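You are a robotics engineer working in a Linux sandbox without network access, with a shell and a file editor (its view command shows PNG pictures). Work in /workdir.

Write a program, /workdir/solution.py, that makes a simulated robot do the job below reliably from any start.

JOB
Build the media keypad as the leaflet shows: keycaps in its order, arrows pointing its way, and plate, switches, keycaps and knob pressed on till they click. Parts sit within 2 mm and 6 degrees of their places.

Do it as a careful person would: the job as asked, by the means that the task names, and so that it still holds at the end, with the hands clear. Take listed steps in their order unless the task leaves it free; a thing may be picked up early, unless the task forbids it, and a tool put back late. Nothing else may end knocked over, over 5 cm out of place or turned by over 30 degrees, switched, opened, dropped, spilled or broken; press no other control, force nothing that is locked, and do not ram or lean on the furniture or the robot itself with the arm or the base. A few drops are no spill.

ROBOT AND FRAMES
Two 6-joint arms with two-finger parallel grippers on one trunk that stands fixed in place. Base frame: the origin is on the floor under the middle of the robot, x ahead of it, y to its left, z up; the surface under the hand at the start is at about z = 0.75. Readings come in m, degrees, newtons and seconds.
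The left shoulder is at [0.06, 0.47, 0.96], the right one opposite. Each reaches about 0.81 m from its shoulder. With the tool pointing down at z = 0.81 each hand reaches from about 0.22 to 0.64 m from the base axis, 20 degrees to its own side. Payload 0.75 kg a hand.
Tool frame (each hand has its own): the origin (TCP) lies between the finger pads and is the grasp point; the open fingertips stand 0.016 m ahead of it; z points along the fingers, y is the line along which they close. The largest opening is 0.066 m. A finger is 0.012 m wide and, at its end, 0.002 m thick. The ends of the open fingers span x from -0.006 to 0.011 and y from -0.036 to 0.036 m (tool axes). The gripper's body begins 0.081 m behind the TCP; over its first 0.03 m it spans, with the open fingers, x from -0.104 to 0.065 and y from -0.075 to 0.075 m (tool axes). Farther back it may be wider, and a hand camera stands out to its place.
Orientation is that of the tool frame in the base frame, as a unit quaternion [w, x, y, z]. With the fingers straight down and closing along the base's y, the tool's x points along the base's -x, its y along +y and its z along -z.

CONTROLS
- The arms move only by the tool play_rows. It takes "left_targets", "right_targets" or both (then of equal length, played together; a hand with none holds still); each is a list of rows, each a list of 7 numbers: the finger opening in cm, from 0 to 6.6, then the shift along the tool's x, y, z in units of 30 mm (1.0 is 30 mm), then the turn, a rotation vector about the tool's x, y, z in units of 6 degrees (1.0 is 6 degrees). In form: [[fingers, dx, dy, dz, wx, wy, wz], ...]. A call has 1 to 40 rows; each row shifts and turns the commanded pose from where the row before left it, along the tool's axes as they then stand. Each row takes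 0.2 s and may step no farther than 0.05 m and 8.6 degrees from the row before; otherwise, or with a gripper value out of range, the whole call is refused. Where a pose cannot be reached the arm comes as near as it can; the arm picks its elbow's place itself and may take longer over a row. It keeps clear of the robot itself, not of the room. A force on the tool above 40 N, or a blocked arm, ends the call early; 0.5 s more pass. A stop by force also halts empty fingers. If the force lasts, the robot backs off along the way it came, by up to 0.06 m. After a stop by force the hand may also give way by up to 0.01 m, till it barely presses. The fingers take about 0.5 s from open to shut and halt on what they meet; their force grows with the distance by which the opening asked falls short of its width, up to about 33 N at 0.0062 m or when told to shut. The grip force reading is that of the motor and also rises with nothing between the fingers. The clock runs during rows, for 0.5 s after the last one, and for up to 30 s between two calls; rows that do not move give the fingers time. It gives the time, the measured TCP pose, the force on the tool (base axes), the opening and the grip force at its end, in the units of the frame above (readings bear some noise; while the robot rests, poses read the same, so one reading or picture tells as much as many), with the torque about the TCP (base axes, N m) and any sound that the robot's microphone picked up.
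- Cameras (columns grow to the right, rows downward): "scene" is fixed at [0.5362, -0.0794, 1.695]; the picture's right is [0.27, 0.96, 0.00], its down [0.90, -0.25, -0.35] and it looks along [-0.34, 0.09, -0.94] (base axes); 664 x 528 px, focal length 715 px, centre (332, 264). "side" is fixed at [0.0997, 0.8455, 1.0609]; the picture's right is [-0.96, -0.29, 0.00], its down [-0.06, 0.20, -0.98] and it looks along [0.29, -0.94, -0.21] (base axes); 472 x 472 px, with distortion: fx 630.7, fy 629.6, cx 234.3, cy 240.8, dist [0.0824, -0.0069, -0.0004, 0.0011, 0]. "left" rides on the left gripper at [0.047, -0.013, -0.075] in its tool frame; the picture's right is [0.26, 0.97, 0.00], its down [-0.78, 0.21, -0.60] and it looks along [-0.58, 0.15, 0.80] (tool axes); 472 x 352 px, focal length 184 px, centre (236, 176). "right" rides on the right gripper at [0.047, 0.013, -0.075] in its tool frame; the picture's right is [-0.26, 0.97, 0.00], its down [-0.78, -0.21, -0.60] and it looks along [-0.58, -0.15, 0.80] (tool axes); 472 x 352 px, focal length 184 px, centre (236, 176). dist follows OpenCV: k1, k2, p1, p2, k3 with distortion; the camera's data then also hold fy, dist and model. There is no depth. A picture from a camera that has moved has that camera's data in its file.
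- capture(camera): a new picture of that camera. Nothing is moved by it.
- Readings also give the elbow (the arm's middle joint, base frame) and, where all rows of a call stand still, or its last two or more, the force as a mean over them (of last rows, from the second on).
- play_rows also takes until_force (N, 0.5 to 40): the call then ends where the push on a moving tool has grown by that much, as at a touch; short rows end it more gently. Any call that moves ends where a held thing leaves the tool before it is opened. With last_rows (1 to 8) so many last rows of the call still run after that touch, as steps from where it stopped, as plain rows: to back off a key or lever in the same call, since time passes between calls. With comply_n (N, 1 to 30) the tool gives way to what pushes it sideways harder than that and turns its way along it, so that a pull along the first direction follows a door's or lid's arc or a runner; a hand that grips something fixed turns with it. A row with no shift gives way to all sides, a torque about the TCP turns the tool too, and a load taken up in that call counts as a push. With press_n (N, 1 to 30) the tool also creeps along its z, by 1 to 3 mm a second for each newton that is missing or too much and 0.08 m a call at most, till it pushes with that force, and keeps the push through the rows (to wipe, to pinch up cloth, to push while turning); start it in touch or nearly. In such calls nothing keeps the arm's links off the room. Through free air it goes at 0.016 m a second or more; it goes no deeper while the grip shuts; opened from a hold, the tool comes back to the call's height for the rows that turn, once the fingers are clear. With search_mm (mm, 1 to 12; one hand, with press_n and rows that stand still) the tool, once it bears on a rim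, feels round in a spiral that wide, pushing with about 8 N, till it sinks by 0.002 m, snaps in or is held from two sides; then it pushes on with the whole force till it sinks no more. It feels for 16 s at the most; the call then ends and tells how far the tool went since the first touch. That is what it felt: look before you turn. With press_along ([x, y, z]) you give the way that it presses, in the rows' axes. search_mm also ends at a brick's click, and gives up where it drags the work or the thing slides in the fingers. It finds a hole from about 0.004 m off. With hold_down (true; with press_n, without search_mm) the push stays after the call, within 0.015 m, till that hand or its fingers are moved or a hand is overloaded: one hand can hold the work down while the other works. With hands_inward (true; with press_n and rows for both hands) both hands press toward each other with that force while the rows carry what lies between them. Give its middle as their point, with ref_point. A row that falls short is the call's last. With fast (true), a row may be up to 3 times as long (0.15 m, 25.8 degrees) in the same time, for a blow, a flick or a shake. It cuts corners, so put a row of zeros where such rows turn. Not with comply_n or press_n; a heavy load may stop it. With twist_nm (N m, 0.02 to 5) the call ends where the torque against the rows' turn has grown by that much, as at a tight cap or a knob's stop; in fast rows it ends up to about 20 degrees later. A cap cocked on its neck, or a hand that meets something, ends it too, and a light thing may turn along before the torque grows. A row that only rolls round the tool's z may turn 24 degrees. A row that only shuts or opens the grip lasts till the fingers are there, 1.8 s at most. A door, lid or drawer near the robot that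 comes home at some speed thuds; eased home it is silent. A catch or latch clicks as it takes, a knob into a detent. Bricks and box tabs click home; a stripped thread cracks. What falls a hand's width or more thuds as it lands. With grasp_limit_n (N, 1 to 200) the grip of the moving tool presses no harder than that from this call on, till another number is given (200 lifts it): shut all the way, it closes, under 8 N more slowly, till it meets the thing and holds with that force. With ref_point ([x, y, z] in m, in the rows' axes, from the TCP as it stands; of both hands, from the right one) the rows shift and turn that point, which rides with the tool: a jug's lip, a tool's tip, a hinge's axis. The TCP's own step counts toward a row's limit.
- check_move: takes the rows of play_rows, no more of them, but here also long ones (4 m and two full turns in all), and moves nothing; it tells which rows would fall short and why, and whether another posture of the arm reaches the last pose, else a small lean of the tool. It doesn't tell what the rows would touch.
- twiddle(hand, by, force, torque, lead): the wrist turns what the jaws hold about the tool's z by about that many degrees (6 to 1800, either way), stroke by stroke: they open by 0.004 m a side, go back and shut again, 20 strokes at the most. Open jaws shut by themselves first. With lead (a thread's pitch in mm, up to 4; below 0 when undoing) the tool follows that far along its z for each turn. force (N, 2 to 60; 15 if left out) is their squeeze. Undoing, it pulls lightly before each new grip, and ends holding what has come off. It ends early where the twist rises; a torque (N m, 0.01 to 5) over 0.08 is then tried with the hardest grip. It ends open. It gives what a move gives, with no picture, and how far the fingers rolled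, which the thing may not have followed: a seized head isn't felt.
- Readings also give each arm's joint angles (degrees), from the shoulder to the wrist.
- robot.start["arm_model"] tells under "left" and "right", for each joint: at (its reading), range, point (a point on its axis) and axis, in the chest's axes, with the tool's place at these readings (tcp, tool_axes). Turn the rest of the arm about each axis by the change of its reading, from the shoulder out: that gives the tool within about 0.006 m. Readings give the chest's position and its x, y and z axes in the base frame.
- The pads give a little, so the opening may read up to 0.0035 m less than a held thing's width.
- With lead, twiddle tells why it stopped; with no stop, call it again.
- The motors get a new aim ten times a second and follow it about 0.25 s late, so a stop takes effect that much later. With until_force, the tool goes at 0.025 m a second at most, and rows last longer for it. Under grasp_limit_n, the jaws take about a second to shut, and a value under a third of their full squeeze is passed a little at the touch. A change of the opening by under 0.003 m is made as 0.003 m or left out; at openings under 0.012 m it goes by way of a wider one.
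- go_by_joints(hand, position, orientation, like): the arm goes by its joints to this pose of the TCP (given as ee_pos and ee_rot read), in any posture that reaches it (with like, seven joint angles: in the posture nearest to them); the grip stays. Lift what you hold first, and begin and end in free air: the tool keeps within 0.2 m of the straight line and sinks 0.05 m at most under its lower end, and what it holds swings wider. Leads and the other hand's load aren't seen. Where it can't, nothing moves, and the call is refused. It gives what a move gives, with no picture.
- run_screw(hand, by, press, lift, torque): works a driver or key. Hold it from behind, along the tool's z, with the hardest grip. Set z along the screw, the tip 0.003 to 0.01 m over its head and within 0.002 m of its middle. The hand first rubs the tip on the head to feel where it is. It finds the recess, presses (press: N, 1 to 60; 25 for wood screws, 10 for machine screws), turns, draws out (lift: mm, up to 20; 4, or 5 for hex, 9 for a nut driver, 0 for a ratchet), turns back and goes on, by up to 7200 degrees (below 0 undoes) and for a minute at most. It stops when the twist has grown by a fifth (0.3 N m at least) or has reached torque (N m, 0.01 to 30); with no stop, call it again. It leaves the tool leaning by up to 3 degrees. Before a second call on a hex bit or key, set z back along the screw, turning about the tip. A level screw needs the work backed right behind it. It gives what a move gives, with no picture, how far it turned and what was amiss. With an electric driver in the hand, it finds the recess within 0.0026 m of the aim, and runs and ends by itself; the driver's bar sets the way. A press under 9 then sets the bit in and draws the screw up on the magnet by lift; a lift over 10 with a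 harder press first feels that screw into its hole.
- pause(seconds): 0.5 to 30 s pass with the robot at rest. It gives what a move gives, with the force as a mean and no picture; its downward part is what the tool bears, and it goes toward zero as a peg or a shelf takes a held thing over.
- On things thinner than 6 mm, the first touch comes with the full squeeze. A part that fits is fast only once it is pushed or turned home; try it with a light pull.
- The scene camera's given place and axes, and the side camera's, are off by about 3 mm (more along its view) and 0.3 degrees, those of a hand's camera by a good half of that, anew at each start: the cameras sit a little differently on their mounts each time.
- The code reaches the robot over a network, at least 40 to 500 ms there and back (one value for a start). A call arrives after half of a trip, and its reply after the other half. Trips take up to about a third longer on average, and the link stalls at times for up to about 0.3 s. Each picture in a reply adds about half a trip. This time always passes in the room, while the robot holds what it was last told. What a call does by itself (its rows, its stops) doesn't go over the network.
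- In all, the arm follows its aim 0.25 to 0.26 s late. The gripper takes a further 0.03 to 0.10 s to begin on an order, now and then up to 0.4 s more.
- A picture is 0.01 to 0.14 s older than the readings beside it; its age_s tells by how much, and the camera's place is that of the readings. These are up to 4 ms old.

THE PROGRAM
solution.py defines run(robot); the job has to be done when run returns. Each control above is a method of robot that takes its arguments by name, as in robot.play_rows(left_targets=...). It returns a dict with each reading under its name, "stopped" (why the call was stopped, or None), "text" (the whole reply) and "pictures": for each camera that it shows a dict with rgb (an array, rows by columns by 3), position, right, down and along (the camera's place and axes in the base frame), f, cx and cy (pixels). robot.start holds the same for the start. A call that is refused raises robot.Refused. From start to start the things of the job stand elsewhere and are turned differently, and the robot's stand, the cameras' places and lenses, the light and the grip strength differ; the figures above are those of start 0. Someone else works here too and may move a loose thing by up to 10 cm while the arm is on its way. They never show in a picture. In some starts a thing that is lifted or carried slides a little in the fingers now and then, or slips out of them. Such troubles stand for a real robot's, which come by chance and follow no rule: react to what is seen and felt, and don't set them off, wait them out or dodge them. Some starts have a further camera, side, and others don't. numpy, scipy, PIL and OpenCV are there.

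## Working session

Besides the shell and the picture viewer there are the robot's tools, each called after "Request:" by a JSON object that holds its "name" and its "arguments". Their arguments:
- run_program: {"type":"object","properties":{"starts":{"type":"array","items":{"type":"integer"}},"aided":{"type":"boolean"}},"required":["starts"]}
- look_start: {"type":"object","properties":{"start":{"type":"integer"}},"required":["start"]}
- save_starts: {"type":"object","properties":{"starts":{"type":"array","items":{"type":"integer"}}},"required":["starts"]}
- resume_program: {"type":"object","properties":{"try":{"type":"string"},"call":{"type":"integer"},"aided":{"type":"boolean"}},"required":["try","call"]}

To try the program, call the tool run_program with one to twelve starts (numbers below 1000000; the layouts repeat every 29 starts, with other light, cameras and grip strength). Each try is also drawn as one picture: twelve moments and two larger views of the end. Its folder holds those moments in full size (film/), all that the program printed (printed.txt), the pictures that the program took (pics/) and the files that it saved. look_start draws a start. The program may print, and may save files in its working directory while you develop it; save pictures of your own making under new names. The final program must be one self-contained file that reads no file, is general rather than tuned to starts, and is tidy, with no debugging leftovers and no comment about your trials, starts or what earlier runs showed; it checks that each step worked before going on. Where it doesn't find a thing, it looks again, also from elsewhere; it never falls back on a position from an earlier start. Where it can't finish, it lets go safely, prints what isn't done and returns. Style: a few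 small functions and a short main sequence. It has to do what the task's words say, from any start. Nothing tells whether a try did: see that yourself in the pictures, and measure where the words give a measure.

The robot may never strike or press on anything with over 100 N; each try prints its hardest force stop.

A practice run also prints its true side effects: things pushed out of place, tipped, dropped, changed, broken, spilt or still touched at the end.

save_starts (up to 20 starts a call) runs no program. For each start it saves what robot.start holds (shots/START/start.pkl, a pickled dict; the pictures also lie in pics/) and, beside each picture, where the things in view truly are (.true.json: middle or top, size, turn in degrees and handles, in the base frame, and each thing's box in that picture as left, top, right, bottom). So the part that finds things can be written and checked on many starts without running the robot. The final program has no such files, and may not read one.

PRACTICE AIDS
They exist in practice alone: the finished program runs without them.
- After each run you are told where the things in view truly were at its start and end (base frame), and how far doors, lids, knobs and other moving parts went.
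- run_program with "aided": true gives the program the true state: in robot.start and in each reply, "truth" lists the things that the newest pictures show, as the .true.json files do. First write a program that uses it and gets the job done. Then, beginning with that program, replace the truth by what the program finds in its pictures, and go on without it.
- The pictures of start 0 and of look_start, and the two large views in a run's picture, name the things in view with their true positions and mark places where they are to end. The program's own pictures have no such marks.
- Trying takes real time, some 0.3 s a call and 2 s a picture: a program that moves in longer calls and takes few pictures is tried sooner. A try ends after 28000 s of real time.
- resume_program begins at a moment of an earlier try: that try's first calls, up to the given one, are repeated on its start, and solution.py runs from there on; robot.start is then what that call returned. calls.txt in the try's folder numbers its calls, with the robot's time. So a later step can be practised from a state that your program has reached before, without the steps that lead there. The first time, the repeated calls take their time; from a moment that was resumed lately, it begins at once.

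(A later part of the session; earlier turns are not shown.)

Request:
{"name": "run_program", "arguments": {"starts": [480,481,482,483,484,485,486,487,488,489,490,491], "aided": true}}

```text
start 480: the program ran to its end; ended at 1203 s after 842 calls; force stops 0; side effects: none; picture: runs/098_start480/film.png
truly, at the start (base frame, m): keypad case middle [0.276, 0.177, 0.774], turned -105.0 degrees; keypad circuit board middle [0.385, 0.355, 0.779], turned -90.0 degrees; switch plate middle [0.295, 0.355, 0.771], turned -90.0 degrees; key switch middle [0.246, 0.062, 0.768], turned 28.0 degrees; key switch middle [0.36, 0.104, 0.768], turned -97.0 degrees; key switch middle [0.318, -0.109, 0.768], turned 114.0 degrees; key switch middle [0.347, -0.005, 0.768], turned -83.0 degrees; key switch middle [0.24, 0.016, 0.768], turned -35.0 degrees; keycap middle [0.334, -0.057, 0.765], turned -163.0 degrees; keycap middle [0.238, -0.036, 0.765], turned 19.0 degrees; keycap middle [0.403, -0.145, 0.754], turned 180.0 degrees; keycap middle [0.428, 0.079, 0.765], turned -66.0 degrees; keycap middle [0.381, -0.033, 0.765], turned 63.0 degrees; knurled knob middle [0.244, -0.119, 0.769], turned -175.0 degrees; project board middle [0.34, 0.16, 0.759], turned -90.0 degrees; precision screwdriver middle [0.573, -0.122, 0.756], turned -6.0 degrees
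truly, at the end (base frame, m): keypad case middle [0.275, 0.178, 0.774], turned -104.0 degrees; keypad circuit board middle [0.275, 0.179, 0.79], turned -104.0 degrees; switch plate middle [0.275, 0.178, 0.784], turned -104.0 degrees; key switch middle [0.279, 0.194, 0.789], turned 75.0 degrees; key switch middle [0.289, 0.231, 0.789], turned -104.0 degrees; key switch middle [0.284, 0.212, 0.789], turned 165.0 degrees; key switch middle [0.27, 0.157, 0.789], turned 165.0 degrees; key switch middle [0.274, 0.175, 0.789], turned 76.0 degrees; keycap middle [0.289, 0.231, 0.797], turned -106.0 degrees; keycap middle [0.284, 0.212, 0.797], turned -104.0 degrees; keycap middle [0.279, 0.194, 0.797], turned -104.0 degrees; keycap middle [0.274, 0.175, 0.797], turned 166.0 degrees; keycap middle [0.27, 0.157, 0.797], turned 76.0 degrees; knurled knob middle [0.262, 0.128, 0.796], turned -124.0 degrees; steel parts dish middle [0.374, 0.549, 0.771], turned -4.0 degrees; ruler middle [0.241, 0.645, 0.751], turned -91.0 degrees
#402 the left arm was stopped: stopped in row 2 (left hand): the held thing left the tool; the commanded pose is now the measured one
end #842

start 481: the program ran to its end; ended at 1634 s after 1145 calls; force stops 0; side effects: none; picture: runs/098_start481/film.png
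truly, at the start (base frame, m): keypad case middle [0.376, 0.121, 0.774], turned 5.0 degrees; keypad circuit board middle [0.423, 0.26, 0.779], turned -89.0 degrees; switch plate middle [0.333, 0.258, 0.771], turned -89.0 degrees; key switch middle [0.3, -0.131, 0.768], turned -90.0 degrees; key switch middle [0.473, 0.032, 0.768], turned 35.0 degrees; key switch middle [0.313, 0.035, 0.768], turned -15.0 degrees; key switch middle [0.374, -0.013, 0.768], turned 18.0 degrees; key switch middle [0.319, -0.215, 0.768], turned 14.0 degrees; keycap middle [0.386, -0.224, 0.765], turned 72.0 degrees; keycap middle [0.505, -0.196, 0.754], turned -169.0 degrees; keycap middle [0.441, -0.255, 0.754], turned -160.0 degrees; keycap middle [0.428, 0.025, 0.765], turned 16.0 degrees; keycap middle [0.473, -0.225, 0.765], turned -16.0 degrees; knurled knob middle [0.506, -0.111, 0.76], turned -88.0 degrees; project board middle [0.382, 0.064, 0.759], turned -89.0 degrees; leaflet middle [0.618, 0.06, 0.883], turned -90.0 degrees
truly, at the end (base frame, m): keypad case middle [0.374, 0.126, 0.774], turned 5.0 degrees; keypad circuit board middle [0.373, 0.127, 0.79], turned -175.0 degrees; switch plate middle [0.374, 0.126, 0.784], turned -175.0 degrees; key switch middle [0.39, 0.128, 0.789], turned -86.0 degrees; key switch middle [0.409, 0.129, 0.789], turned 5.0 degrees; key switch middle [0.352, 0.124, 0.789], turned -175.0 degrees; key switch middle [0.428, 0.131, 0.789], turned -175.0 degrees; key switch middle [0.371, 0.126, 0.789], turned -175.0 degrees; keycap middle [0.428, 0.131, 0.797], turned -175.0 degrees; keycap middle [0.409, 0.129, 0.797], turned -175.0 degrees; keycap middle [0.39, 0.128, 0.797], turned -175.0 degrees; keycap middle [0.371, 0.126, 0.797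], turned -86.0 degrees; keycap middle [0.352, 0.124, 0.797], turned 6.0 degrees; knurled knob middle [0.322, 0.122, 0.796], turned -133.0 degrees; ruler middle [0.29, 0.562, 0.751], turned -91.0 degrees; steel parts dish middle [0.44, 0.454, 0.771], turned 2.0 degrees
#950 the red keycap is not fast in its seat
end #1145

start 482: the program ran to its end; ended at 1912 s after 1053 calls; force stops 1, the hardest at 41 N; side effects: none; picture: runs/098_start482/film.png
truly, at the start (base frame, m): keypad case middle [0.279, 0.146, 0.774], turned 45.0 degrees; keypad circuit board middle [0.385, 0.355, 0.779], turned -90.0 degrees; switch plate middle [0.295, 0.355, 0.771], turned -90.0 degrees; key switch middle [0.292, -0.113, 0.768], turned -111.0 degrees; key switch middle [0.46, -0.004, 0.757], turned 104.0 degrees; key switch middle [0.385, 0.026, 0.768], turned -178.0 degrees; key switch middle [0.355, -0.059, 0.768], turned -132.0 degrees; key switch middle [0.456, -0.138, 0.757], turned 136.0 degrees; keycap middle [0.413, -0.071, 0.765], turned -136.0 degrees; keycap middle [0.437, 0.132, 0.765], turned -124.0 degrees; keycap middle [0.436, 0.08, 0.765], turned -7.0 degrees; keycap middle [0.396, -0.162, 0.754], turned -34.0 degrees; keycap middle [0.313, -0.055, 0.765], turned 1.0 degrees; knurled knob middle [0.25, -0.101, 0.769], turned -112.0 degrees; precision screwdriver middle [0.573, -0.122, 0.756], turned -6.0 degrees; project board middle [0.34, 0.16, 0.759], turned -90.0 degrees
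truly, at the end (base frame, m): keypad case middle [0.274, 0.15, 0.774], turned 47.0 degrees; keypad circuit board middle [0.274, 0.151, 0.79], turned -133.0 degrees; switch plate middle [0.274, 0.15, 0.784], turned -133.0 degrees; key switch middle [0.259, 0.134, 0.789], turned 137.0 degrees; key switch middle [0.285, 0.162, 0.789], turned 46.0 degrees; key switch middle [0.299, 0.176, 0.789], turned -44.0 degrees; key switch middle [0.272, 0.148, 0.789], turned -134.0 degrees; key switch middle [0.312, 0.19, 0.789], turned -133.0 degrees; keycap middle [0.312, 0.19, 0.797], turned -133.0 degrees; keycap middle [0.299, 0.176, 0.797], turned -134.0 degrees; keycap middle [0.285, 0.162, 0.797], turned -133.0 degrees; keycap middle [0.272, 0.148, 0.797], turned 46.0 degrees; keycap middle [0.259, 0.134, 0.797], turned -132.0 degrees; knurled knob middle [0.239, 0.113, 0.796], turned -22.0 degrees; steel parts dish middle [0.376, 0.556, 0.771], turned -3.0 degrees; ruler middle [0.241, 0.628, 0.751], turned -89.0 degrees
#717 the white keycap is not in the right hand as it should be
#930 the knob is not fast in its seat
end #1053

start 483: the program ran to its end; ended at 1227 s after 872 calls; force stops 0; side effects: none; picture: runs/098_start483/film.png
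truly, at the start (base frame, m): keypad case middle [0.444, 0.155, 0.774], turned -90.0 degrees; keypad circuit board middle [0.435, 0.35, 0.779], turned -90.0 degrees; switch plate middle [0.345, 0.351, 0.771], turned -90.0 degrees; key switch middle [0.441, 0.046, 0.768], turned -146.0 degrees; key switch middle [0.458, -0.102, 0.768], turned -37.0 degrees; key switch middle [0.341, -0.191, 0.757], turned -1.0 degrees; key switch middle [0.302, 0.024, 0.768], turned 73.0 degrees; key switch middle [0.332, -0.081, 0.77], turned -90.0 degrees; keycap middle [0.396, 0.043, 0.765], turned 129.0 degrees; keycap middle [0.404, -0.033, 0.765], turned 132.0 degrees; keycap middle [0.396, 0.086, 0.765], turned 37.0 degrees; keycap middle [0.355, 0.126, 0.765], turned -95.0 degrees; keycap middle [0.297, -0.09, 0.765], turned -30.0 degrees; knurled knob middle [0.385, -0.131, 0.769], turned 67.0 degrees; project board middle [0.389, 0.155, 0.759], turned -90.0 degrees; leaflet middle [0.618, 0.16, 0.883], turned -90.0 degrees
truly, at the end (base frame, m): keypad case middle [0.442, 0.156, 0.774], turned -90.0 degrees; keypad circuit board middle [0.441, 0.157, 0.79], turned 90.0 degrees; switch plate middle [0.442, 0.156, 0.784], turned 90.0 degrees; key switch middle [0.441, 0.102, 0.789], turned 180.0 degrees; key switch middle [0.442, 0.14, 0.789], turned 0.0 degrees; key switch middle [0.442, 0.178, 0.789], turned -1.0 degrees; key switch middle [0.441, 0.121, 0.789], turned -180.0 degrees; key switch middle [0.442, 0.159, 0.789], turned -90.0 degrees; keycap middle [0.441, 0.102, 0.797], turned 90.0 degrees; keycap middle [0.441, 0.121, 0.797], turned 90.0 degrees; keycap middle [0.442, 0.14, 0.797], turned 89.0 degrees; keycap middle [0.442, 0.159, 0.797], turned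 90.0 degrees; keycap middle [0.442, 0.178, 0.797], turned 179.0 degrees; knurled knob middle [0.441, 0.209, 0.796], turned 43.0 degrees; steel parts dish middle [0.42, 0.553, 0.771], turned -1.0 degrees; ruler middle [0.301, 0.692, 0.751], turned -87.0 degrees
end #872

start 484: the program ran to its end; ended at 1359 s after 1022 calls; force stops 0; side effects: none; picture: runs/098_start484/film.png
truly, at the start (base frame, m): keypad case middle [0.435, 0.246, 0.774], turned 173.0 degrees; keypad circuit board middle [0.485, 0.405, 0.779], turned -90.0 degrees; switch plate middle [0.395, 0.405, 0.771], turned -90.0 degrees; key switch middle [0.343, 0.05, 0.768], turned 146.0 degrees; key switch middle [0.317, 0.24, 0.757], turned -144.0 degrees; key switch middle [0.556, -0.113, 0.758], turned -9.0 degrees; key switch middle [0.443, 0.184, 0.768], turned 135.0 degrees; key switch middle [0.542, 0.018, 0.768], turned 161.0 degrees; keycap middle [0.327, 0.015, 0.761], turned -112.0 degrees; keycap middle [0.345, 0.146, 0.765], turned 174.0 degrees; keycap middle [0.414, -0.081, 0.765], turned -25.0 degrees; keycap middle [0.312, -0.044, 0.754], turned 69.0 degrees; keycap middle [0.33, 0.106, 0.762], turned 47.0 degrees; knurled knob middle [0.484, -0.071, 0.769], turned -107.0 degrees; project board middle [0.44, 0.21, 0.759], turned -90.0 degrees; steel parts dish middle [0.476, 0.605, 0.771], turned -1.0 degrees
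truly, at the end (base frame, m): keypad case middle [0.433, 0.248, 0.774], turned 173.0 degrees; keypad circuit board middle [0.433, 0.249, 0.79], turned -7.0 degrees; switch plate middle [0.433, 0.248, 0.784], turned -7.0 degrees; key switch middle [0.455, 0.246, 0.789], turned 83.0 degrees; key switch middle [0.398, 0.252, 0.789], turned 83.0 degrees; key switch middle [0.379, 0.254, 0.789], turned 83.0 degrees; key switch middle [0.436, 0.248, 0.789], turned -96.0 degrees; key switch middle [0.417, 0.25, 0.789], turned -97.0 degrees; keycap middle [0.379, 0.254, 0.797], turned -5.0 degrees; keycap middle [0.398, 0.252, 0.797], turned -6.0 degrees; keycap middle [0.417, 0.25, 0.797], turned -7.0 degrees; keycap middle [0.436, 0.248, 0.797], turned 83.0 degrees; keycap middle [0.455, 0.246, 0.797], turned -7.0 degrees; knurled knob middle [0.484, 0.242, 0.796], turned 108.0 degrees; ruler middle [0.363, 0.752, 0.751], turned -89.0 degrees; steel parts dish middle [0.476, 0.605, 0.771], turned -1.0 degrees
#630 the blue keycap is not fast in its seat
end #1022

start 485: the program ran to its end; ended at 3263 s after 2191 calls; force stops 3, the hardest at 40 N; side effects: kp switch4 on the floor; picture: runs/098_start485/film.png
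truly, at the start (base frame, m): keypad case middle [0.39, 0.032, 0.774], turned 139.0 degrees; keypad circuit board middle [0.484, 0.207, 0.779], turned -90.0 degrees; switch plate middle [0.394, 0.207, 0.771], turned -90.0 degrees; key switch middle [0.522, -0.212, 0.768], turned -40.0 degrees; key switch middle [0.454, -0.085, 0.768], turned -66.0 degrees; key switch middle [0.346, -0.069, 0.768], turned -150.0 degrees; key switch middle [0.406, -0.147, 0.768], turned 176.0 degrees; key switch middle [0.359, -0.192, 0.768], turned -112.0 degrees; keycap middle [0.538, -0.269, 0.765], turned -36.0 degrees; keycap middle [0.488, -0.195, 0.765], turned -5.0 degrees; keycap middle [0.452, -0.275, 0.765], turned -75.0 degrees; keycap middle [0.404, -0.278, 0.765], turned 106.0 degrees; keycap middle [0.532, -0.17, 0.765], turned -12.0 degrees; knurled knob middle [0.425, -0.209, 0.769], turned -148.0 degrees; project board middle [0.439, 0.012, 0.759], turned -90.0 degrees; leaflet middle [0.668, 0.01, 0.883], turned -90.0 degrees
truly, at the end (base frame, m): keypad case middle [0.425, 0.195, 0.774], turned -179.0 degrees; keypad circuit board middle [0.425, 0.195, 0.79], turned -179.0 degrees; switch plate middle [0.425, 0.195, 0.784], turned -179.0 degrees; key switch middle [0.522, -0.212, 0.768], turned -40.0 degrees; key switch middle [0.479, 0.196, 0.789], turned 91.0 degrees; key switch middle [0.346, -0.069, 0.768], turned -150.0 degrees; key switch middle [0.406, -0.147, 0.768], turned 176.0 degrees; key switch middle [0.565, 0.269, 0.007], turned 151.0 degrees; keycap middle [0.538, -0.269, 0.765], turned -36.0 degrees; keycap middle [0.487, -0.195, 0.765], turned -5.0 degrees; keycap middle [0.452, -0.275, 0.765], turned -75.0 degrees; keycap middle [0.404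, -0.278, 0.765], turned 106.0 degrees; keycap middle [0.531, -0.17, 0.765], turned -12.0 degrees; knurled knob middle [0.425, -0.209, 0.769], turned -148.0 degrees; ruler middle [0.348, 0.492, 0.751], turned -88.0 degrees; power resistor middle [0.429, 0.586, 0.758], turned -86.0 degrees
#244 the left arm was stopped: stopped (left hand): the held thing left the tool; the commanded pose is now the measured one
#373 the switch is no longer where it was
#626 a switch is missing
#877 a switch is missing
#1128 a switch is missing
#1378 a switch is missing
#1631 a switch is missing
#1896 a switch is missing
#2183 a switch is missing
Stopped, as a switch is missing. Not done: switch 2, switch 3, switch 4, switch 5, the blue keycap, the green keycap, the yellow keycap, the white keycap, the red keycap, the knob
end #2191

start 486: the program ran to its end; ended at 1390 s after 943 calls; force stops 0; side effects: none; picture: runs/098_start486/film.png
truly, at the start (base frame, m): keypad case middle [0.445, 0.11, 0.774], turned -90.0 degrees; keypad circuit board middle [0.435, 0.305, 0.779], turned -90.0 degrees; switch plate middle [0.345, 0.305, 0.771], turned -90.0 degrees; key switch middle [0.259, 0.086, 0.757], turned -46.0 degrees; key switch middle [0.368, 0.065, 0.768], turned -63.0 degrees; key switch middle [0.414, -0.157, 0.768], turned 120.0 degrees; key switch middle [0.327, 0.063, 0.768], turned -162.0 degrees; key switch middle [0.295, -0.056, 0.768], turned -67.0 degrees; keycap middle [0.479, -0.091, 0.765], turned 96.0 degrees; keycap middle [0.287, -0.208, 0.754], turned 172.0 degrees; keycap middle [0.464, 0.005, 0.765], turned -152.0 degrees; keycap middle [0.429, -0.105, 0.765], turned -107.0 degrees; keycap middle [0.381, -0.191, 0.762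], turned 50.0 degrees; knurled knob middle [0.302, 0.0, 0.769], turned 137.0 degrees; project board middle [0.39, 0.11, 0.759], turned -90.0 degrees; leaflet middle [0.618, 0.11, 0.883], turned -90.0 degrees
truly, at the end (base frame, m): keypad case middle [0.409, 0.135, 0.774], turned 16.0 degrees; keypad circuit board middle [0.408, 0.136, 0.79], turned -164.0 degrees; switch plate middle [0.409, 0.135, 0.784], turned -164.0 degrees; key switch middle [0.461, 0.15, 0.789], turned 16.0 degrees; key switch middle [0.406, 0.135, 0.789], turned 16.0 degrees; key switch middle [0.424, 0.14, 0.789], turned 16.0 degrees; key switch middle [0.387, 0.129, 0.789], turned -164.0 degrees; key switch middle [0.442, 0.145, 0.789], turned 105.0 degrees; keycap middle [0.461, 0.15, 0.797], turned -165.0 degrees; keycap middle [0.442, 0.145, 0.797], turned -165.0 degrees; keycap middle [0.424, 0.14, 0.798], turned -165.0 degrees; keycap middle [0.406, 0.135, 0.797], turned 16.0 degrees; keycap middle [0.387, 0.129, 0.797], turned -73.0 degrees; knurled knob middle [0.358, 0.122, 0.796], turned 154.0 degrees; ruler middle [0.292, 0.581, 0.751], turned -90.0 degrees; steel parts dish middle [0.43, 0.51, 0.771], turned 0.0 degrees
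end #943

start 487: the program ran to its end; ended at 2192 s after 1499 calls; force stops 2, the hardest at 42 N; side effects: none; picture: runs/098_start487/film.png
truly, at the start (base frame, m): keypad case middle [0.35, 0.091, 0.774], turned 28.0 degrees; keypad circuit board middle [0.384, 0.261, 0.779], turned -90.0 degrees; switch plate middle [0.294, 0.261, 0.771], turned -90.0 degrees; key switch middle [0.243, -0.132, 0.768], turned -160.0 degrees; key switch middle [0.435, -0.094, 0.768], turned -8.0 degrees; key switch middle [0.278, -0.256, 0.757], turned -36.0 degrees; key switch middle [0.314, -0.012, 0.768], turned 42.0 degrees; key switch middle [0.24, -0.019, 0.768], turned 85.0 degrees; keycap middle [0.423, -0.148, 0.765], turned -9.0 degrees; keycap middle [0.249, -0.054, 0.765], turned 16.0 degrees; keycap middle [0.429, -0.272, 0.754], turned 93.0 degrees; keycap middle [0.387, -0.023, 0.765], turned -107.0 degrees; keycap middle [0.237, -0.192, 0.765], turned -58.0 degrees; knurled knob middle [0.358, -0.213, 0.769], turned 105.0 degrees; project board middle [0.339, 0.066, 0.759], turned -90.0 degrees; leaflet middle [0.568, 0.06, 0.883], turned -90.0 degrees
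truly, at the end (base frame, m): keypad case middle [0.346, 0.091, 0.774], turned 29.0 degrees; keypad circuit board middle [0.345, 0.091, 0.79], turned -151.0 degrees; switch plate middle [0.346, 0.091, 0.784], turned -151.0 degrees; key switch middle [0.36, 0.099, 0.789], turned 29.0 degrees; key switch middle [0.326, 0.08, 0.789], turned 119.0 degrees; key switch middle [0.393, 0.117, 0.789], turned 29.0 degrees; key switch middle [0.376, 0.108, 0.789], turned -151.0 degrees; key switch middle [0.343, 0.089, 0.789], turned 29.0 degrees; keycap middle [0.393, 0.117, 0.797], turned -151.0 degrees; keycap middle [0.376, 0.108, 0.797], turned -152.0 degrees; keycap middle [0.36, 0.099, 0.797], turned -151.0 degrees; keycap middle [0.343, 0.089, 0.797], turned -151.0 degrees; keycap middle [0.326, 0.08, 0.797], turned 119.0 degrees; knurled knob middle [0.3, 0.066, 0.796], turned 33.0 degrees; ruler middle [0.254, 0.556, 0.751], turned -87.0 degrees; steel parts dish middle [0.378, 0.456, 0.771], turned -5.0 degrees
#597 the left arm was stopped: stopped in row 3 (left hand): the held thing left the tool; the commanded pose is now the measured one
#884 a blue keycap is missing
#991 the fingers met something on their way to the blue keycap
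#1288 the white keycap is not fast in its seat
end #1499

start 488: the program ran to its end; ended at 4172 s after 2601 calls; force stops 1, the hardest at 42 N; side effects: none; picture: runs/098_start488/film.png
truly, at the start (base frame, m): keypad case middle [0.438, 0.12, 0.774], turned 12.0 degrees; keypad circuit board middle [0.491, 0.255, 0.779], turned -92.0 degrees; switch plate middle [0.401, 0.258, 0.771], turned -92.0 degrees; key switch middle [0.321, 0.103, 0.758], turned 161.0 degrees; key switch middle [0.421, 0.022, 0.768], turned -138.0 degrees; key switch middle [0.452, -0.153, 0.768], turned 88.0 degrees; key switch middle [0.408, -0.026, 0.768], turned -38.0 degrees; key switch middle [0.349, -0.06, 0.768], turned 107.0 degrees; keycap middle [0.381, 0.038, 0.765], turned -180.0 degrees; keycap middle [0.373, -0.218, 0.765], turned 102.0 degrees; keycap middle [0.405, -0.263, 0.754], turned 55.0 degrees; keycap middle [0.487, -0.134, 0.765], turned 112.0 degrees; keycap middle [0.344, -0.122, 0.765], turned -132.0 degrees; knurled knob middle [0.315, -0.198, 0.76], turned 85.0 degrees; project board middle [0.439, 0.062, 0.759], turned -92.0 degrees; leaflet middle [0.668, 0.06, 0.883], turned -90.0 degrees
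truly, at the end (base frame, m): keypad case middle [0.427, 0.118, 0.778], turned -136.0 degrees; keypad circuit board middle [0.426, 0.118, 0.794], turned -136.0 degrees; switch plate middle [0.427, 0.118, 0.788], turned -136.0 degrees; key switch middle [0.465, 0.155, 0.797], turned -135.0 degrees; key switch middle [0.451, 0.142, 0.796], turned -135.0 degrees; key switch middle [0.41, 0.102, 0.792], turned -46.0 degrees; key switch middle [0.438, 0.128, 0.794], turned -136.0 degrees; key switch middle [0.424, 0.115, 0.793], turned 44.0 degrees; keycap middle [0.465, 0.155, 0.804], turned -135.0 degrees; keycap middle [0.451, 0.141, 0.803], turned -136.0 degrees; keycap middle [0.437, 0.128, 0.802], turned -136.0 degrees; keycap middle [0.424, 0.115, 0.801], turned -47.0 degrees; keycap middle [0.465, 0.156, 0.766], turned 73.0 degrees; knurled knob middle [0.315, -0.198, 0.76], turned 85.0 degrees; project board middle [0.439, 0.062, 0.759], turned -92.0 degrees; ruler middle [0.347, 0.538, 0.751], turned -89.0 degrees
#964 the red keycap is not fast in its seat
#1222 a red keycap is missing
#1503 a red keycap is missing
#1787 a red keycap is missing
#2040 a red keycap is missing
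#2292 a red keycap is missing
#2554 a red keycap is missing
GAVE UP enough
end #2601

start 489: the program ran to its end; ended at 1479 s after 973 calls; force stops 0; side effects: none; picture: runs/098_start489/film.png
truly, at the start (base frame, m): keypad case middle [0.343, 0.12, 0.774], turned 1.0 degrees; keypad circuit board middle [0.374, 0.252, 0.779], turned -90.0 degrees; switch plate middle [0.284, 0.253, 0.771], turned -90.0 degrees; key switch middle [0.373, -0.215, 0.768], turned 79.0 degrees; key switch middle [0.385, -0.1, 0.768], turned -179.0 degrees; key switch middle [0.305, 0.036, 0.768], turned -61.0 degrees; key switch middle [0.343, -0.052, 0.768], turned -153.0 degrees; key switch middle [0.276, -0.213, 0.768], turned 6.0 degrees; keycap middle [0.253, 0.036, 0.765], turned -142.0 degrees; keycap middle [0.43, -0.259, 0.754], turned -172.0 degrees; keycap middle [0.412, -0.182, 0.765], turned -8.0 degrees; keycap middle [0.415, -0.05, 0.765], turned -129.0 degrees; keycap middle [0.325, -0.263, 0.754], turned -114.0 degrees; knurled knob middle [0.428, -0.102, 0.769], turned -146.0 degrees; project board middle [0.327, 0.057, 0.759], turned -90.0 degrees; leaflet middle [0.568, 0.06, 0.883], turned -90.0 degrees
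truly, at the end (base frame, m): keypad case middle [0.342, 0.122, 0.774], turned 0.0 degrees; keypad circuit board middle [0.342, 0.122, 0.79], turned -180.0 degrees; switch plate middle [0.342, 0.122, 0.784], turned -180.0 degrees; key switch middle [0.377, 0.122, 0.789], turned 180.0 degrees; key switch middle [0.339, 0.122, 0.789], turned 180.0 degrees; key switch middle [0.358, 0.122, 0.789], turned 90.0 degrees; key switch middle [0.396, 0.122, 0.789], turned 90.0 degrees; key switch middle [0.32, 0.122, 0.789], turned 0.0 degrees; keycap middle [0.396, 0.122, 0.797], turned 180.0 degrees; keycap middle [0.377, 0.122, 0.797], turned -179.0 degrees; keycap middle [0.358, 0.122, 0.797], turned -180.0 degrees; keycap middle [0.339, 0.122, 0.797], turned 0.0 degrees; keycap middle [0.32, 0.122, 0.797], turned 0.0 degrees; knurled knob middle [0.29, 0.123, 0.797], turned -26.0 degrees; ruler middle [0.257, 0.556, 0.751], turned -90.0 degrees; steel parts dish middle [0.375, 0.455, 0.771], turned -1.0 degrees
end #973

start 490: the program ran to its end; ended at 2427 s after 1638 calls; force stops 1, the hardest at 40 N; side effects: none; picture: runs/098_start490/film.png
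truly, at the start (base frame, m): keypad case middle [0.477, 0.254, 0.774], turned 175.0 degrees; keypad circuit board middle [0.535, 0.405, 0.779], turned -90.0 degrees; switch plate middle [0.445, 0.405, 0.771], turned -90.0 degrees; key switch middle [0.531, -0.047, 0.768], turned 80.0 degrees; key switch middle [0.542, 0.084, 0.768], turned 123.0 degrees; key switch middle [0.523, -0.114, 0.757], turned 145.0 degrees; key switch middle [0.503, 0.114, 0.768], turned -52.0 degrees; key switch middle [0.483, 0.154, 0.768], turned -178.0 degrees; keycap middle [0.399, 0.004, 0.765], turned -127.0 degrees; keycap middle [0.521, 0.041, 0.765], turned 29.0 degrees; keycap middle [0.422, 0.167, 0.765], turned 74.0 degrees; keycap middle [0.623, -0.032, 0.754], turned 96.0 degrees; keycap middle [0.59, 0.092, 0.765], turned 25.0 degrees; knurled knob middle [0.465, -0.044, 0.769], turned 178.0 degrees; project board middle [0.49, 0.21, 0.759], turned -90.0 degrees; leaflet middle [0.718, 0.21, 0.883], turned -90.0 degrees
truly, at the end (base frame, m): keypad case middle [0.484, 0.257, 0.774], turned -150.0 degrees; keypad circuit board middle [0.485, 0.258, 0.79], turned -150.0 degrees; switch plate middle [0.484, 0.257, 0.784], turned -150.0 degrees; key switch middle [0.604, 0.044, 0.758], turned 4.0 degrees; key switch middle [0.515, 0.275, 0.789], turned 30.0 degrees; key switch middle [0.482, 0.256, 0.789], turned -60.0 degrees; key switch middle [0.531, 0.285, 0.789], turned -59.0 degrees; key switch middle [0.498, 0.265, 0.789], turned 121.0 degrees; keycap middle [0.399, 0.004, 0.765], turned -127.0 degrees; keycap middle [0.521, 0.041, 0.765], turned 29.0 degrees; keycap middle [0.422, 0.167, 0.765], turned 74.0 degrees; keycap middle [0.623, -0.032, 0.754],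 turned 96.0 degrees; keycap middle [0.59, 0.092, 0.765], turned 25.0 degrees; knurled knob middle [0.465, -0.044, 0.769], turned 178.0 degrees; project board middle [0.49, 0.21, 0.759], turned -90.0 degrees; leaflet middle [0.718, 0.21, 0.883], turned -90.0 degrees
#243 the switch is not fast in its seat
#552 a switch is missing
#704 the left arm was stopped: stopped in row 3 (left hand): the held thing left the tool; the commanded pose is now the measured one
#1008 no hand can get at the switch
#1109 no hand can get at the switch
#1217 no hand can get at the switch
#1327 no hand can get at the switch
#1488 no hand can get at the switch
#1562 no hand can get at the switch
#1638 no hand can get at the switch
GAVE UP enough
end #1638

start 491: the program ran to its end; ended at 1261 s after 977 calls; force stops 1, the hardest at 41 N; side effects: none; picture: runs/098_start491/film.png
truly, at the start (base frame, m): keypad case middle [0.334, 0.139, 0.774], turned -24.0 degrees; keypad circuit board middle [0.376, 0.314, 0.779], turned -91.0 degrees; switch plate middle [0.286, 0.315, 0.771], turned -91.0 degrees; key switch middle [0.242, -0.086, 0.768], turned 143.0 degrees; key switch middle [0.334, -0.118, 0.768], turned 89.0 degrees; key switch middle [0.429, -0.133, 0.768], turned 72.0 degrees; key switch middle [0.396, -0.054, 0.768], turned 82.0 degrees; key switch middle [0.397, -0.211, 0.757], turned -166.0 degrees; keycap middle [0.246, -0.194, 0.754], turned 122.0 degrees; keycap middle [0.298, -0.141, 0.765], turned 39.0 degrees; keycap middle [0.354, 0.055, 0.765], turned 150.0 degrees; keycap middle [0.312, -0.001, 0.765], turned 66.0 degrees; keycap middle [0.237, -0.004, 0.765], turned -11.0 degrees; knurled knob middle [0.411, 0.032, 0.769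], turned 47.0 degrees; project board middle [0.329, 0.12, 0.759], turned -91.0 degrees; precision screwdriver middle [0.573, -0.172, 0.756], turned -6.0 degrees
truly, at the end (base frame, m): keypad case middle [0.332, 0.141, 0.774], turned -24.0 degrees; keypad circuit board middle [0.331, 0.141, 0.79], turned -24.0 degrees; switch plate middle [0.332, 0.141, 0.784], turned -24.0 degrees; key switch middle [0.335, 0.14, 0.789], turned -23.0 degrees; key switch middle [0.317, 0.148, 0.789], turned -24.0 degrees; key switch middle [0.3, 0.155, 0.789], turned -114.0 degrees; key switch middle [0.352, 0.132, 0.789], turned -114.0 degrees; key switch middle [0.282, 0.163, 0.789], turned -114.0 degrees; keycap middle [0.282, 0.163, 0.797], turned -24.0 degrees; keycap middle [0.3, 0.155, 0.797], turned -24.0 degrees; keycap middle [0.317, 0.148, 0.797], turned -24.0 degrees; keycap middle [0.335, 0.14, 0.797], turned -113.0 degrees; keycap middle [0.352, 0.132, 0.797], turned 157.0 degrees; knurled knob middle [0.379, 0.12, 0.796], turned -71.0 degrees; steel parts dish middle [0.377, 0.508, 0.771], turned -2.0 degrees; ruler middle [0.264, 0.645, 0.751], turned -90.0 degrees
#597 the blue keycap is not fast in its seat
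end #977
```

```bash
cd /workdir && for s in 480 481 482 483 484 485 486 487 488 489 490 491; do echo "== $s"; grep -E "STAYED|FAKE|TROUBLE" runs/098_start$s/out.txt | sed 's/^ *//' | awk '{printf "%s; ", $0} END {print ""}' | sed 's/STAYED //g; s/ keycap//g; s/True/T/g; s/False/F/g' | cut -c1-900; grep -E "LEVEL" runs/098_start$s/out.txt | awk '{printf "%s:%s ", $2,$3} END {print ""}'; done
```

```text
== 480
switch T T; switch T T; switch T T; switch T T; TROUBLE the left arm was stopped: stopped in row 2 (left hand): the held thing left the tool; the commanded pose is now the measured one; switch T T; blue T T; green T T; yellow T T; FAKE CLICK white; white T T; red T T; knob T T; 
56:-1.7 14:-0.1 14:0.3 14:0.2 14:0.2 14:0.7 14:1.1 14:-0.2 14:-0.7 14:-0.0 14:-0.4 14:0.2 
== 481
switch T F; switch T F; blue T F; green T T; yellow T F; white T F; FAKE CLICK red; red F F; TROUBLE the red is not fast in its seat; red T F; knob T F; 
56:-3.0 56:-6.0 14:-2.3 14:-5.4 56:-1.7 56:-2.6 14:-2.3 14:-1.6 14:-2.3 14:-2.1 14:5.4 56:6.3 14:-2.6 14:-2.6 
== 482
switch T F; switch T F; switch T T; blue T T; green T T; yellow T T; TROUBLE the white is not in the right hand as it should be; white T T; red T T; FAKE CLICK knob; knob F F; TROUBLE the knob is not fast in its seat; 
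56:-1.4 56:-1.2 56:0.7 14:-3.5 14:-3.5 14:-0.3 14:-0.3 14:-0.7 14:-1.0 14:-0.9 14:-1.1 14:6.9 56:8.2 56:-1.0 
== 483
FAKE CLICK switch; switch F T; switch T T; switch T T; blue T T; green T T; yellow T T; white F T; red T T; knob F T; 
56:-0.8 14:0.8 56:0.5 56:-0.9 14:0.5 14:-0.2 14:-0.3 14:-0.7 14:-0.1 14:-0.7 14:-0.6 14:-0.5 
== 484
switch T T; switch T T; switch T T; switch T T; switch T T; FAKE CLICK blue; blue F F; TROUBLE the blue is not fast in its seat; blue T T; green T T; yellow T T; white T T; red T T; knob T T; 
56:-0.8 14:-0.6 14:-0.3 14:0.1 14:-0.5 14:-0.2 14:4.7 56:6.4 14:-0.4 14:-0.8 14:-0.9 14:-0.6 14:-0.9 14:-0.7 
== 485
TROUBLE the left arm was stopped: stopped (left hand): the held thing left the tool; the commanded pose is now the measured one; TROUBLE the switch is no longer where it was; TROUBLE a switch is missing; TROUBLE a switch is missing; TROUBLE a switch is missing; TROUBLE a switch is missing; TROUBLE a switch is missing; TROUBLE a switch is missing; TROUBLE a switch is missing; 
56:-2.2 56:-1.1 56:6.1 56:5.9 56:6.4 56:10.3 56:5.8 56:5.9 56:5.7 
== 486
switch T T; switch T F; blue T T; green T T; FAKE CLICK yellow; yellow T F; white T T; red T T; 
56:-2.9 56:-0.9 14:-0.6 56:-1.0 14:-2.7 56:-1.6 14:-0.3 14:-1.3 14:-2.8 14:-1.5 14:-1.4 56:-2.0 
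== 487
switch F T; switch T T; TROUBLE the left arm was stopped: stopped in row 3 (left hand): the held thing left the tool; the commanded pose is now the measured one; TROUBLE a blue is missing; TROUBLE the fingers met something on their way to the blue; blue T T; green T T; yellow T T; FAKE CLICK white; white F F; TROUBLE the white is not fast in its seat; white F T; red T T; knob T T; 
56:-2.6 14:-0.8 14:-0.7 56:-1.5 56:-1.0 56:-1.7 56:6.7 14:-1.3 14:-1.4 14:-1.6 14:5.9 56:6.7 14:-1.8 14:-1.0 14:-1.5 
== 488
switch T T; switch T T; switch T T; switch T T; switch T F; blue T T; green T T; yellow T T; white T T; FAKE CLICK red; red F F; TROUBLE the red is not fast in its seat; TROUBLE a red is missing; TROUBLE a red is missing; TROUBLE a red is missing; TROUBLE a red is missing; TROUBLE a red is missing; TROUBLE a red is missing; 
56:-1.0 14:0.6 14:-0.1 14:0.8 14:0.9 14:-2.8 14:0.4 14:0.6 14:-0.0 14:-0.4 14:8.0 56:8.1 56:6.6 56:4.6 56:6.5 56:5.7 56:6.1 56:7.5 
== 489
switch T T; switch T T; switch T T; blue T T; green T T; yellow T T; white T T; red T T; FAKE CLICK knob; knob F T; 
56:-0.3 14:-0.1 56:0.3 14:0.4 14:0.3 56:0.3 14:0.4 14:-0.0 14:-0.0 14:-0.0 14:0.7 14:-1.2 
== 490
FAKE CLICK switch; switch F F; TROUBLE the switch is not fast in its seat; TROUBLE a switch is missing; TROUBLE the left arm was stopped: stopped in row 3 (left hand): the held thing left the tool; the commanded pose is now the measured one; switch T F; TROUBLE no hand can get at the switch; TROUBLE no hand can get at the switch; TROUBLE no hand can get at the switch; TROUBLE no hand can get at the switch; TROUBLE no hand can get at the switch; TROUBLE no hand can get at the switch; TROUBLE no hand can get at the switch; 
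56:-0.4 14:-4.8 56:-3.5 56:6.4 56:0.1 56:0.3 14:-3.3 56:0.0 56:5.8 56:7.1 56:7.3 56:7.2 56:7.0 56:6.8 56:6.6 
== 491
switch T T; switch T T; switch T T; switch T T; FAKE CLICK blue; blue F F; TROUBLE the blue is not fast in its seat; green T T; yellow T T; red T T; knob T T; 
56:-0.2 56:0.6 14:0.8 14:0.6 14:0.7 14:0.5 14:5.2 56:5.6 56:0.8 14:0.5 14:-0.1 56:0.1 14:0.0 14:-0.1 
```

```bash
cd /workdir && cat src/k_handle.py src/j_plan.py
```

```text
# ---------------------------------------------------------------- looking at small parts and moving them

def look_at(bench, arm, point, distance, earlier=()):
    """A view of the point with the fingers this far from it, from another side than the earlier views."""
    relief = bench.relief()
    yaw, lean = np.mgrid[0:360:15, -40:41:20].reshape(2, -1) * DEG
    poses = np.concatenate([pointing_down(point, yaw, lean) @ shift(np.array([x, 0, -distance]) * MM) for x in (-8, -45)])
    sights = unit((poses @ arm.true_mount())[:, :3, 3] - point)
    cost = abs(arm.joints_for(poses) - arm.joints).max(1) + 100 * ~arm.reaches(poses) + np.repeat([0, 4], len(yaw))
    cost -= relief.room(carry(raised(poses, -10), hand_points(45 * MM)))
    cost += 8 * np.maximum(0, np.arccos(sights[:, 2]) - (45 if earlier else 25) * DEG)
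    for view in earlier:
        cost += 8 * np.maximum(0, 35 * DEG - np.arccos(np.clip(sights @ unit(view.pose[:3, 3] - point), -1, 1)))
    arm.grip = 45 * MM
    travel(arm, poses[np.argmin(cost)], relief)
    return arm.look()


def inspect(bench, thing):
    """Finds out what the thing is and how it lies, or strikes it from the list."""
    left, right = [gap(thing.point, arm.shoulder) for arm in bench.arms]
    arm = bench.use(bench.left if left < max(0.58, right) else bench.right)
    floors = [bench.board] + [raised(bench.board, 6.2)] * bench.over_rack(thing.point)
    views = [bench.note_loose(look_at(bench, arm, thing.point, 50), thing.point)]
    while thing in bench.loose and len(views) < 4:
        views.append(bench.note_loose(look_at(bench, arm, thing.point, 50, views), thing.point))
        found = [reading for floor in floors for reading in readings(views, floor, thing.point, [thing.kind] if thing.kind else KINDS)]
        for kind in {kind for _, kind, _ in found if PROPPED in kind.rests}:
            found += propped_readings(views, bench.board, thing.point, kind)
        score, kind, pose = max(found, key=lambda reading: reading[0], default=(0, None, None))
        if score < 0.3:
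            break
        rivals = [rival for rival, other, lie in found
                  if other is not kind or lie[:3, 2] @ pose[:3, 2] < 0.95 or abs(lie[2, 3] - pose[2, 3]) > 4 * MM]
        if len(views) == 4 or score > max(rivals, default=0) + 0.1:
            thing.kind, thing.pose, thing.point = kind, pose, centre(kind, pose)
            return
    bench.loose = [other for other in bench.loose if other is not thing]


def overviews(bench, arms):
    """Pictures of the whole table, each searched for loose parts: the scene camera's, then those of these hands."""
    yield bench.survey()
    for arm in arms:
        for x, y in itertools.product((-230, -100, 30) if arm is bench.left else (290, 160), (-55, 55)):
            yield bench.note_loose(look_at(bench, bench.use(arm), carry(bench.board, np.array([x, y, 0]) * MM), 100))


def find(bench, kind, count=1):
    """A loose part of this kind whose pose is known. It looks on till it has seen `count` of them."""
    for _ in itertools.chain([None], overviews(bench, bench.arms)):
        for _ in range(20):
            known, unknown = [[thing for thing in bench.loose if thing.kind is wanted] for wanted in (kind, None)]
            if len(known) >= count and known[-1].pose is not None:
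                return known[-1]
            if len(known) >= count:
                inspect(bench, known[-1])
            elif unknown:               # glare can hide a colour, so it may be any of them
                inspect(bench, max(unknown, key=lambda thing: resemblance(kind, thing.paints)))
    raise Missing(f"a {kind.name} is missing")


def measure_held(arm, view):
    """Brings the pose of the held small part up to date from this picture, and checks which way its mark points."""
    arm.check_hold()
    kind, guess, fits = arm.part, arm.pose @ arm.held, []
    frame = moved_to(arm.pose, centre(kind, guess))
    for swings, spread, doubt in (([0], (1.5, 0.7, 1, 2, 4, 2), 0), ([-20, 0, 20], (3, 1, 2, 3, 6, 3), 0.05)):
        for swing, (turned, alias) in itertools.product(swings, enumerate(kind.aliases)):
            pose, quality = locate(view, kind.edges, frame @ about(Y, swing * DEG) @ inv(frame) @ guess @ alias, spread, frame)
            fits.append((quality - doubt - 0.04 * bool(turned), pose))
        score, pose = max(fits, key=lambda fit: fit[0])
        if score > 0.3:
            break
    arm.held = inv(arm.pose) @ pose


def reach_for(bench, arm, thing, grasp, width):
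    """Puts the open fingers around the part; gives the part's pose as it was seen last."""
    arm.grip = width + 10 * MM
    travel(bench.use(arm), backed(thing.pose @ grasp, APPROACH), bench.relief())
    view = bench.note_loose(arm.look(), thing.point)
    pose, quality = locate(view, thing.kind.edges, thing.pose, (2.5, 2.5, 0.2, 1, 1, 3), shift(thing.point))
    if quality < 0.15 or thing not in bench.loose:
        raise Trouble(f"the {thing.kind.name} is no longer where it was")
    arm.grip, goal = width, pose @ grasp
    arm.shunned.append(goal)
    arm.slide(backed(goal, 15), 5 * MM)
    arm.settle(backed(goal, 12), goal[:3, 2], MM)
    unloaded = arm.force[2]
    arm.slide(goal, 3 * MM)
    miss = (inv(arm.pose) @ goal)[:3, 3] / MM
    if miss[2] > 2.5 and arm.force[2] > unloaded + 6:
        raise Trouble(f"the fingers met something on their way to the {thing.kind.name}")
    if np.linalg.norm(miss) > 1.2:
        arm.play([arm.aim + np.clip(arm.joints_for(goal) - arm.joints, -0.5 * DEG, 0.5 * DEG)])
    bench.loose.remove(thing)
    return pose


def pick_up(bench, arm, thing, grasp):
    kind, pose = thing.kind, reach_for(bench, arm, thing, grasp, opening(thing.kind))
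    if kind is SWITCH:
        arm.set_grip(0)
        if arm.width < 14.15 * MM:          # the fingers are on its sloping lid, from where it can shoot out
            arm.set_grip(opening(kind))
            arm.slide(backed(arm.pose, -1.8), MM)
    arm.take(kind, pose, kind.width, kind.middle * MM * Z)
    arm.slide(raised(backed(arm.pose, 10), 20))
    measure_held(arm, arm.look())


def set_down(bench, arm):
    """Sets the held part down on a free spot, turned as far toward upright as the hand can; gives it as a loose thing."""
    kind, held, relief = arm.part, arm.held, bench.relief()
    slant = np.arctan2(held[0, 2], -held[2, 2]) / DEG
    tool = Regrasps(bench, kind, relief).best_placing(bench.arms.index(arm), slant)
    pose = grounded(kind, shift(tool[:3, 3] - centre(kind, tool @ held)) @ tool @ held, MAT_Z)
    goal = pose @ inv(held)
    travel(arm, raised(backed(goal, 12), 12), relief)
    arm.slide(backed(goal, 10))
    arm.settle(backed(goal, 6), goal[:3, 2], MM)
    arm.check_hold()
    arm.slide(backed(goal, -1), 2 * MM)
    arm.release()
    bench.loose.append(Thing(centre(kind, pose), None, kind))
    arm.slide(backed(goal, APPROACH))
    return bench.loose[-1]


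def move_into_the_open(bench, thing, arm, grasp, width):
    """Carries a hemmed-in part to a free spot as it lies."""
    pose = reach_for(bench, arm, thing, grasp, width)
    arm.set_grip(0)
    level = flat(*centre(thing.kind, pose), np.arctan2(-arm.pose[0, 1], arm.pose[1, 1]))
    width, corners = max(arm.width / MM, 9), carry(inv(level) @ pose, thing.kind.corners)
    arm.take(replace(thing.kind, width=width, middle=0, rests=(0,), corners=corners), level, width, corners.mean(0))
    arm.slide(raised(backed(arm.pose, 10), 20))
    set_down(bench, arm).kind = thing.kind


def make_room(bench, thing, worth):
    """Moves the part, or else a neighbour, into the open if that takes less effort than `worth`; tells whether it did."""
    near = sorted(bench.loose, key=lambda other: gap(other.point, thing.point))
    for other in [other for other in near if gap(other.point, thing.point) < 45 * MM]:
        if other.pose is None:
            inspect(bench, other)
        if other not in bench.loose:
            return True
        arm, grasp, cost, width = choose_any_grasp(bench, other)
        if cost < worth:
            move_into_the_open(bench, other, arm, grasp, width)
            return True
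    return False


def fetch(bench, kind, seat):
    """Gets a part of this kind upright into the left hand; gives the tool's pose that would seat it."""
    for moves in range(12):
        thing = find(bench, kind)
        arm, grasp, cost = choose_grasp(bench, thing, bench.keypad.pose @ seat, 3 * moves)
        if cost > 18 + 3 * moves and make_room(bench, thing, cost - 6):
            continue
        if cost == np.inf:
            raise Missing(f"no hand can get at the {kind.name}")
        pick_up(bench, arm, thing, grasp)
        if arm is bench.left and carry(inv(arm.held), FINGERTIP)[2] / MM > kind.hold - 3.5:
            tools = [tool for tool in seated_tools(bench, seat) if strain(arm, tool) < np.inf]
            if tools:
                return min(tools, key=lambda tool: strain(arm, tool))
        set_down(bench, arm)
    raise Trouble(f"the {kind.name} would not come upright")


# ---------------------------------------------------------------- choosing grasps

APPROACH = 30               # mm along the fingers
REGRASP = 10                # the cost of setting a part down and taking it anew
YAWS, LEANS, SLANTS = np.arange(0, 360, 30), np.arange(-50, 51, 5), np.arange(0, 360, 5)


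def gripping(height, slant=0.0, depth=0.0, x=0.0):
    """The tool's pose in a part's frame, its tips `depth` past the point at this height."""
    return pointing_down(np.array([x, 0, height]) * MM, 0, slant) @ shift(depth * MM * Z - FINGERTIP)


def opening(kind):
    return (kind.width + 8) * MM


def strain(arm, poses):
    """How awkward these poses are for the arm; infinite where it cannot come and go."""
    q = np.array([arm.joints_for(each) for each in (poses, backed(poses, APPROACH), raised(poses, 25))])
    slack = np.minimum(q - LOWEST, HIGHEST - q).min(0) / DEG
    cost = np.exp(-slack.clip(0) / [2, 2, 11, 10, 5, 4]) @ [4, 4, 16, 4, 4, 4] + 8 * (1 + poses[..., 2, 2])
    for failure in arm.shunned:
        cost += 12 * (abs(poses - failure) < [0.4, 0.4, 0.4, 12 * MM]).all((-2, -1))
    return np.where((slack > 0).all(-1) & (poses[..., 2, 2] < -0.5), cost, np.inf)


def effort(arm, poses, relief, width):
    """The strain of these poses, plus a cost for how near the hand comes to other things."""
    cost = strain(arm, poses)
    room = relief.room(carry(poses[cost < np.inf], hand_points(width)))
    cost[cost < np.inf] += np.where(room < -2, np.inf, 16 * np.exp(-room / 2))
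    return cost


def free_spots(bench, relief):
    """Clear places on the mat, spread out from where both hands reach."""
    points = carry(bench.board, at_height(np.mgrid[-270:271:6, -78:79:6].reshape(2, -1).T, 0))
    room = relief.room(points[:, None] + at_height(np.vstack([disc(26, corners=16), disc(12, corners=6)]), 1))
    order = np.argsort(abs(points[:, 1]) + abs(points[:, 0] - 0.33) / 2 - room * 0.01)
    spots = []
    for point in points[order][room[order] >= 5]:
        if all(gap(point, spot) > 25 * MM for spot in spots):
            spots.append(point)
    return shift(spots[:30])


def wall_spots(bench, relief):
    spots = bench.board @ WALL_SPOTS
    return spots[relief.room(carry(spots, at_height(np.mgrid[-16:1:4, -12:13:4].reshape(2, -1).T, -7))) >= 2]


class Regrasps:
    """The cheapest ways of getting a held part upright into the left hand by setting it down and taking it anew.

    A grasp's slant is the angle between the fingers and the part's own down, about the line along which they close.
    """

    def __init__(self, bench, kind, relief):
        free = free_spots(bench, relief)
        self.spots = np.concatenate([free, wall_spots(bench, relief)]) if PROPPED in kind.rests else free
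        poses = self.spots[:, None, None] @ about(Z, YAWS * DEG)[:, None] @ gripping(4.5, LEANS * DEG)
        self.efforts = np.array([effort(arm, poses, relief, opening(kind)) for arm in bench.arms])     # arm, spot, yaw, lean
        straight = np.max([np.roll(self.efforts[0, :, :, len(LEANS) // 2], 3 * i, 1) for i in range(4)], 0)
        at_wall = (np.arange(len(self.spots)) >= len(free))[:, None]
        self.holding = np.full((2, len(SLANTS)), np.inf)                                              # arm, slant
        for _ in range(5):
            self.letting_go = np.full((len(SLANTS), *straight.shape), np.inf)                          # tilt, spot, yaw
            for rest in kind.rests:
                taking = [(self.efforts + self.holding[:, None, None, np.round((LEANS - tilt) / 5).astype(int) % 72]).min((0, 3))
                          for tilt in (rest, -rest)]
                lying_so = np.minimum(taking[0], np.roll(taking[1], 6, 1))
                if rest in (0, 180):
                    lying_so = np.minimum(lying_so, np.roll(lying_so, 3, 1))
                if rest == 0:
                    lying_so = np.minimum(lying_so, straight)
                lying_so = np.where(at_wall & (YAWS == 0) if rest == PROPPED else ~at_wall, lying_so, np.inf)
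                for tilt, cost in ((rest, lying_so), (-rest, np.roll(lying_so, 6, 1))):
                    topple = (wrap(SLANTS - tilt, 360) / (8 if rest else 17)) ** 4
                    self.letting_go = np.minimum(self.letting_go, REGRASP + cost + topple[:, None, None])
            self.holding = np.array([[self.placings(hand, slant).min() for slant in SLANTS] for hand in (0, 1)])

    def placings(self, hand, slant):
        """The whole cost by spot, yaw and lean at which this hand may set the part down."""
        return self.efforts[hand] + np.moveaxis(self.letting_go[np.round((LEANS - slant) / 5).astype(int) % 72], 0, -1)

    def best_placing(self, hand, slant):
        costs = self.placings(hand, slant)
        spot, yaw, lean = np.unravel_index(np.argmin(costs), costs.shape)
        return self.spots[spot] @ pointing_down(0 * Z, YAWS[yaw] * DEG, LEANS[lean] * DEG)


def choose_grasp(bench, thing, seat, reluctance):
    """The arm and grasp with which best to take the part, and that grasp's effort; `reluctance` weighs against regrasps."""
    kind, relief = thing.kind, bench.relief(without=thing)
    turns = about(Z, np.linspace(0, 2 * np.pi, max(4, kind.turns), endpoint=False))
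    fitting = strain(bench.left, seat @ HALF_TURNS @ gripping(kind.hold)).clip(0, 999)
    grasps = turns @ gripping(kind.hold)
    costs = effort(bench.left, thing.pose @ grasps, relief, opening(kind))
    costs += [fitting[0], np.inf, fitting[1], np.inf] if kind.turns == 1 else fitting.min()
    options = [(costs - fitting.min(), bench.left, grasps)]
    if options[0][0].min() > REGRASP + reluctance:
        for arm, onward in zip(bench.arms, Regrasps(bench, kind, relief).holding):
            for x, height, fault in [(0, 4.5, 0), (0, 7.8, 8)] + [(-4, 4.5, 4), (4, 4.5, 4)] * (kind is not KNOB):
                grasps = turns[:, None] @ gripping(kind.middle, SLANTS * DEG, max(kind.middle - height, -0.8), x)
                costs = effort(arm, thing.pose @ grasps, relief, opening(kind)) + onward + fault + reluctance
                options.append((costs.ravel(), arm, grasps.reshape(-1, 4, 4)))
    costs, arm, grasps = min(options, key=lambda option: option[0].min())
    grasp = grasps[np.argmin(costs)]
    return arm, grasp, effort(arm, thing.pose @ grasp[None], relief, opening(kind))[0] if costs.min() < np.inf else np.inf


def choose_any_grasp(bench, thing):
    """Like `choose_grasp`, for a hemmed-in part that may be taken by any two sides or corners; also gives the opening."""
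    relief, corners, options = bench.relief(without=thing), carry(thing.pose, thing.kind.corners), []
    low = corners[:, 2].min()
    for spin in about(Z, np.arange(0, 360, 10) * DEG):
        tools = shift([*thing.point[:2], low]) @ spin @ gripping(max(4.5, (thing.point[2] - low) / MM - 2), LEANS * DEG)
        width = 2 * abs((corners - thing.point) @ spin[:3, 1]).max() + 6 * MM
        for arm in bench.arms:
            costs = effort(arm, tools, relief, width) + (width - opening(thing.kind)) / (2 * MM)
            options.append((arm, inv(thing.pose) @ tools[np.argmin(costs)], costs.min(), width))
    return min(options, key=lambda option: option[2])


def seated_tools(bench, seat):
    """The poses at which the left hand, with its fingers across the keypad, has the part that it holds in the seat."""
    arm = bench.left
    tools = seat @ about(Z, np.linspace(0, 2 * np.pi, arm.part.turns, endpoint=False)) @ inv(arm.held)
    across = abs(tools[:, 1, 1])
    return bench.keypad.pose @ tools[(across > max(0.95, across.max() - 1e-3)) & (tools[:, 2, 2] < -0.95)]
```

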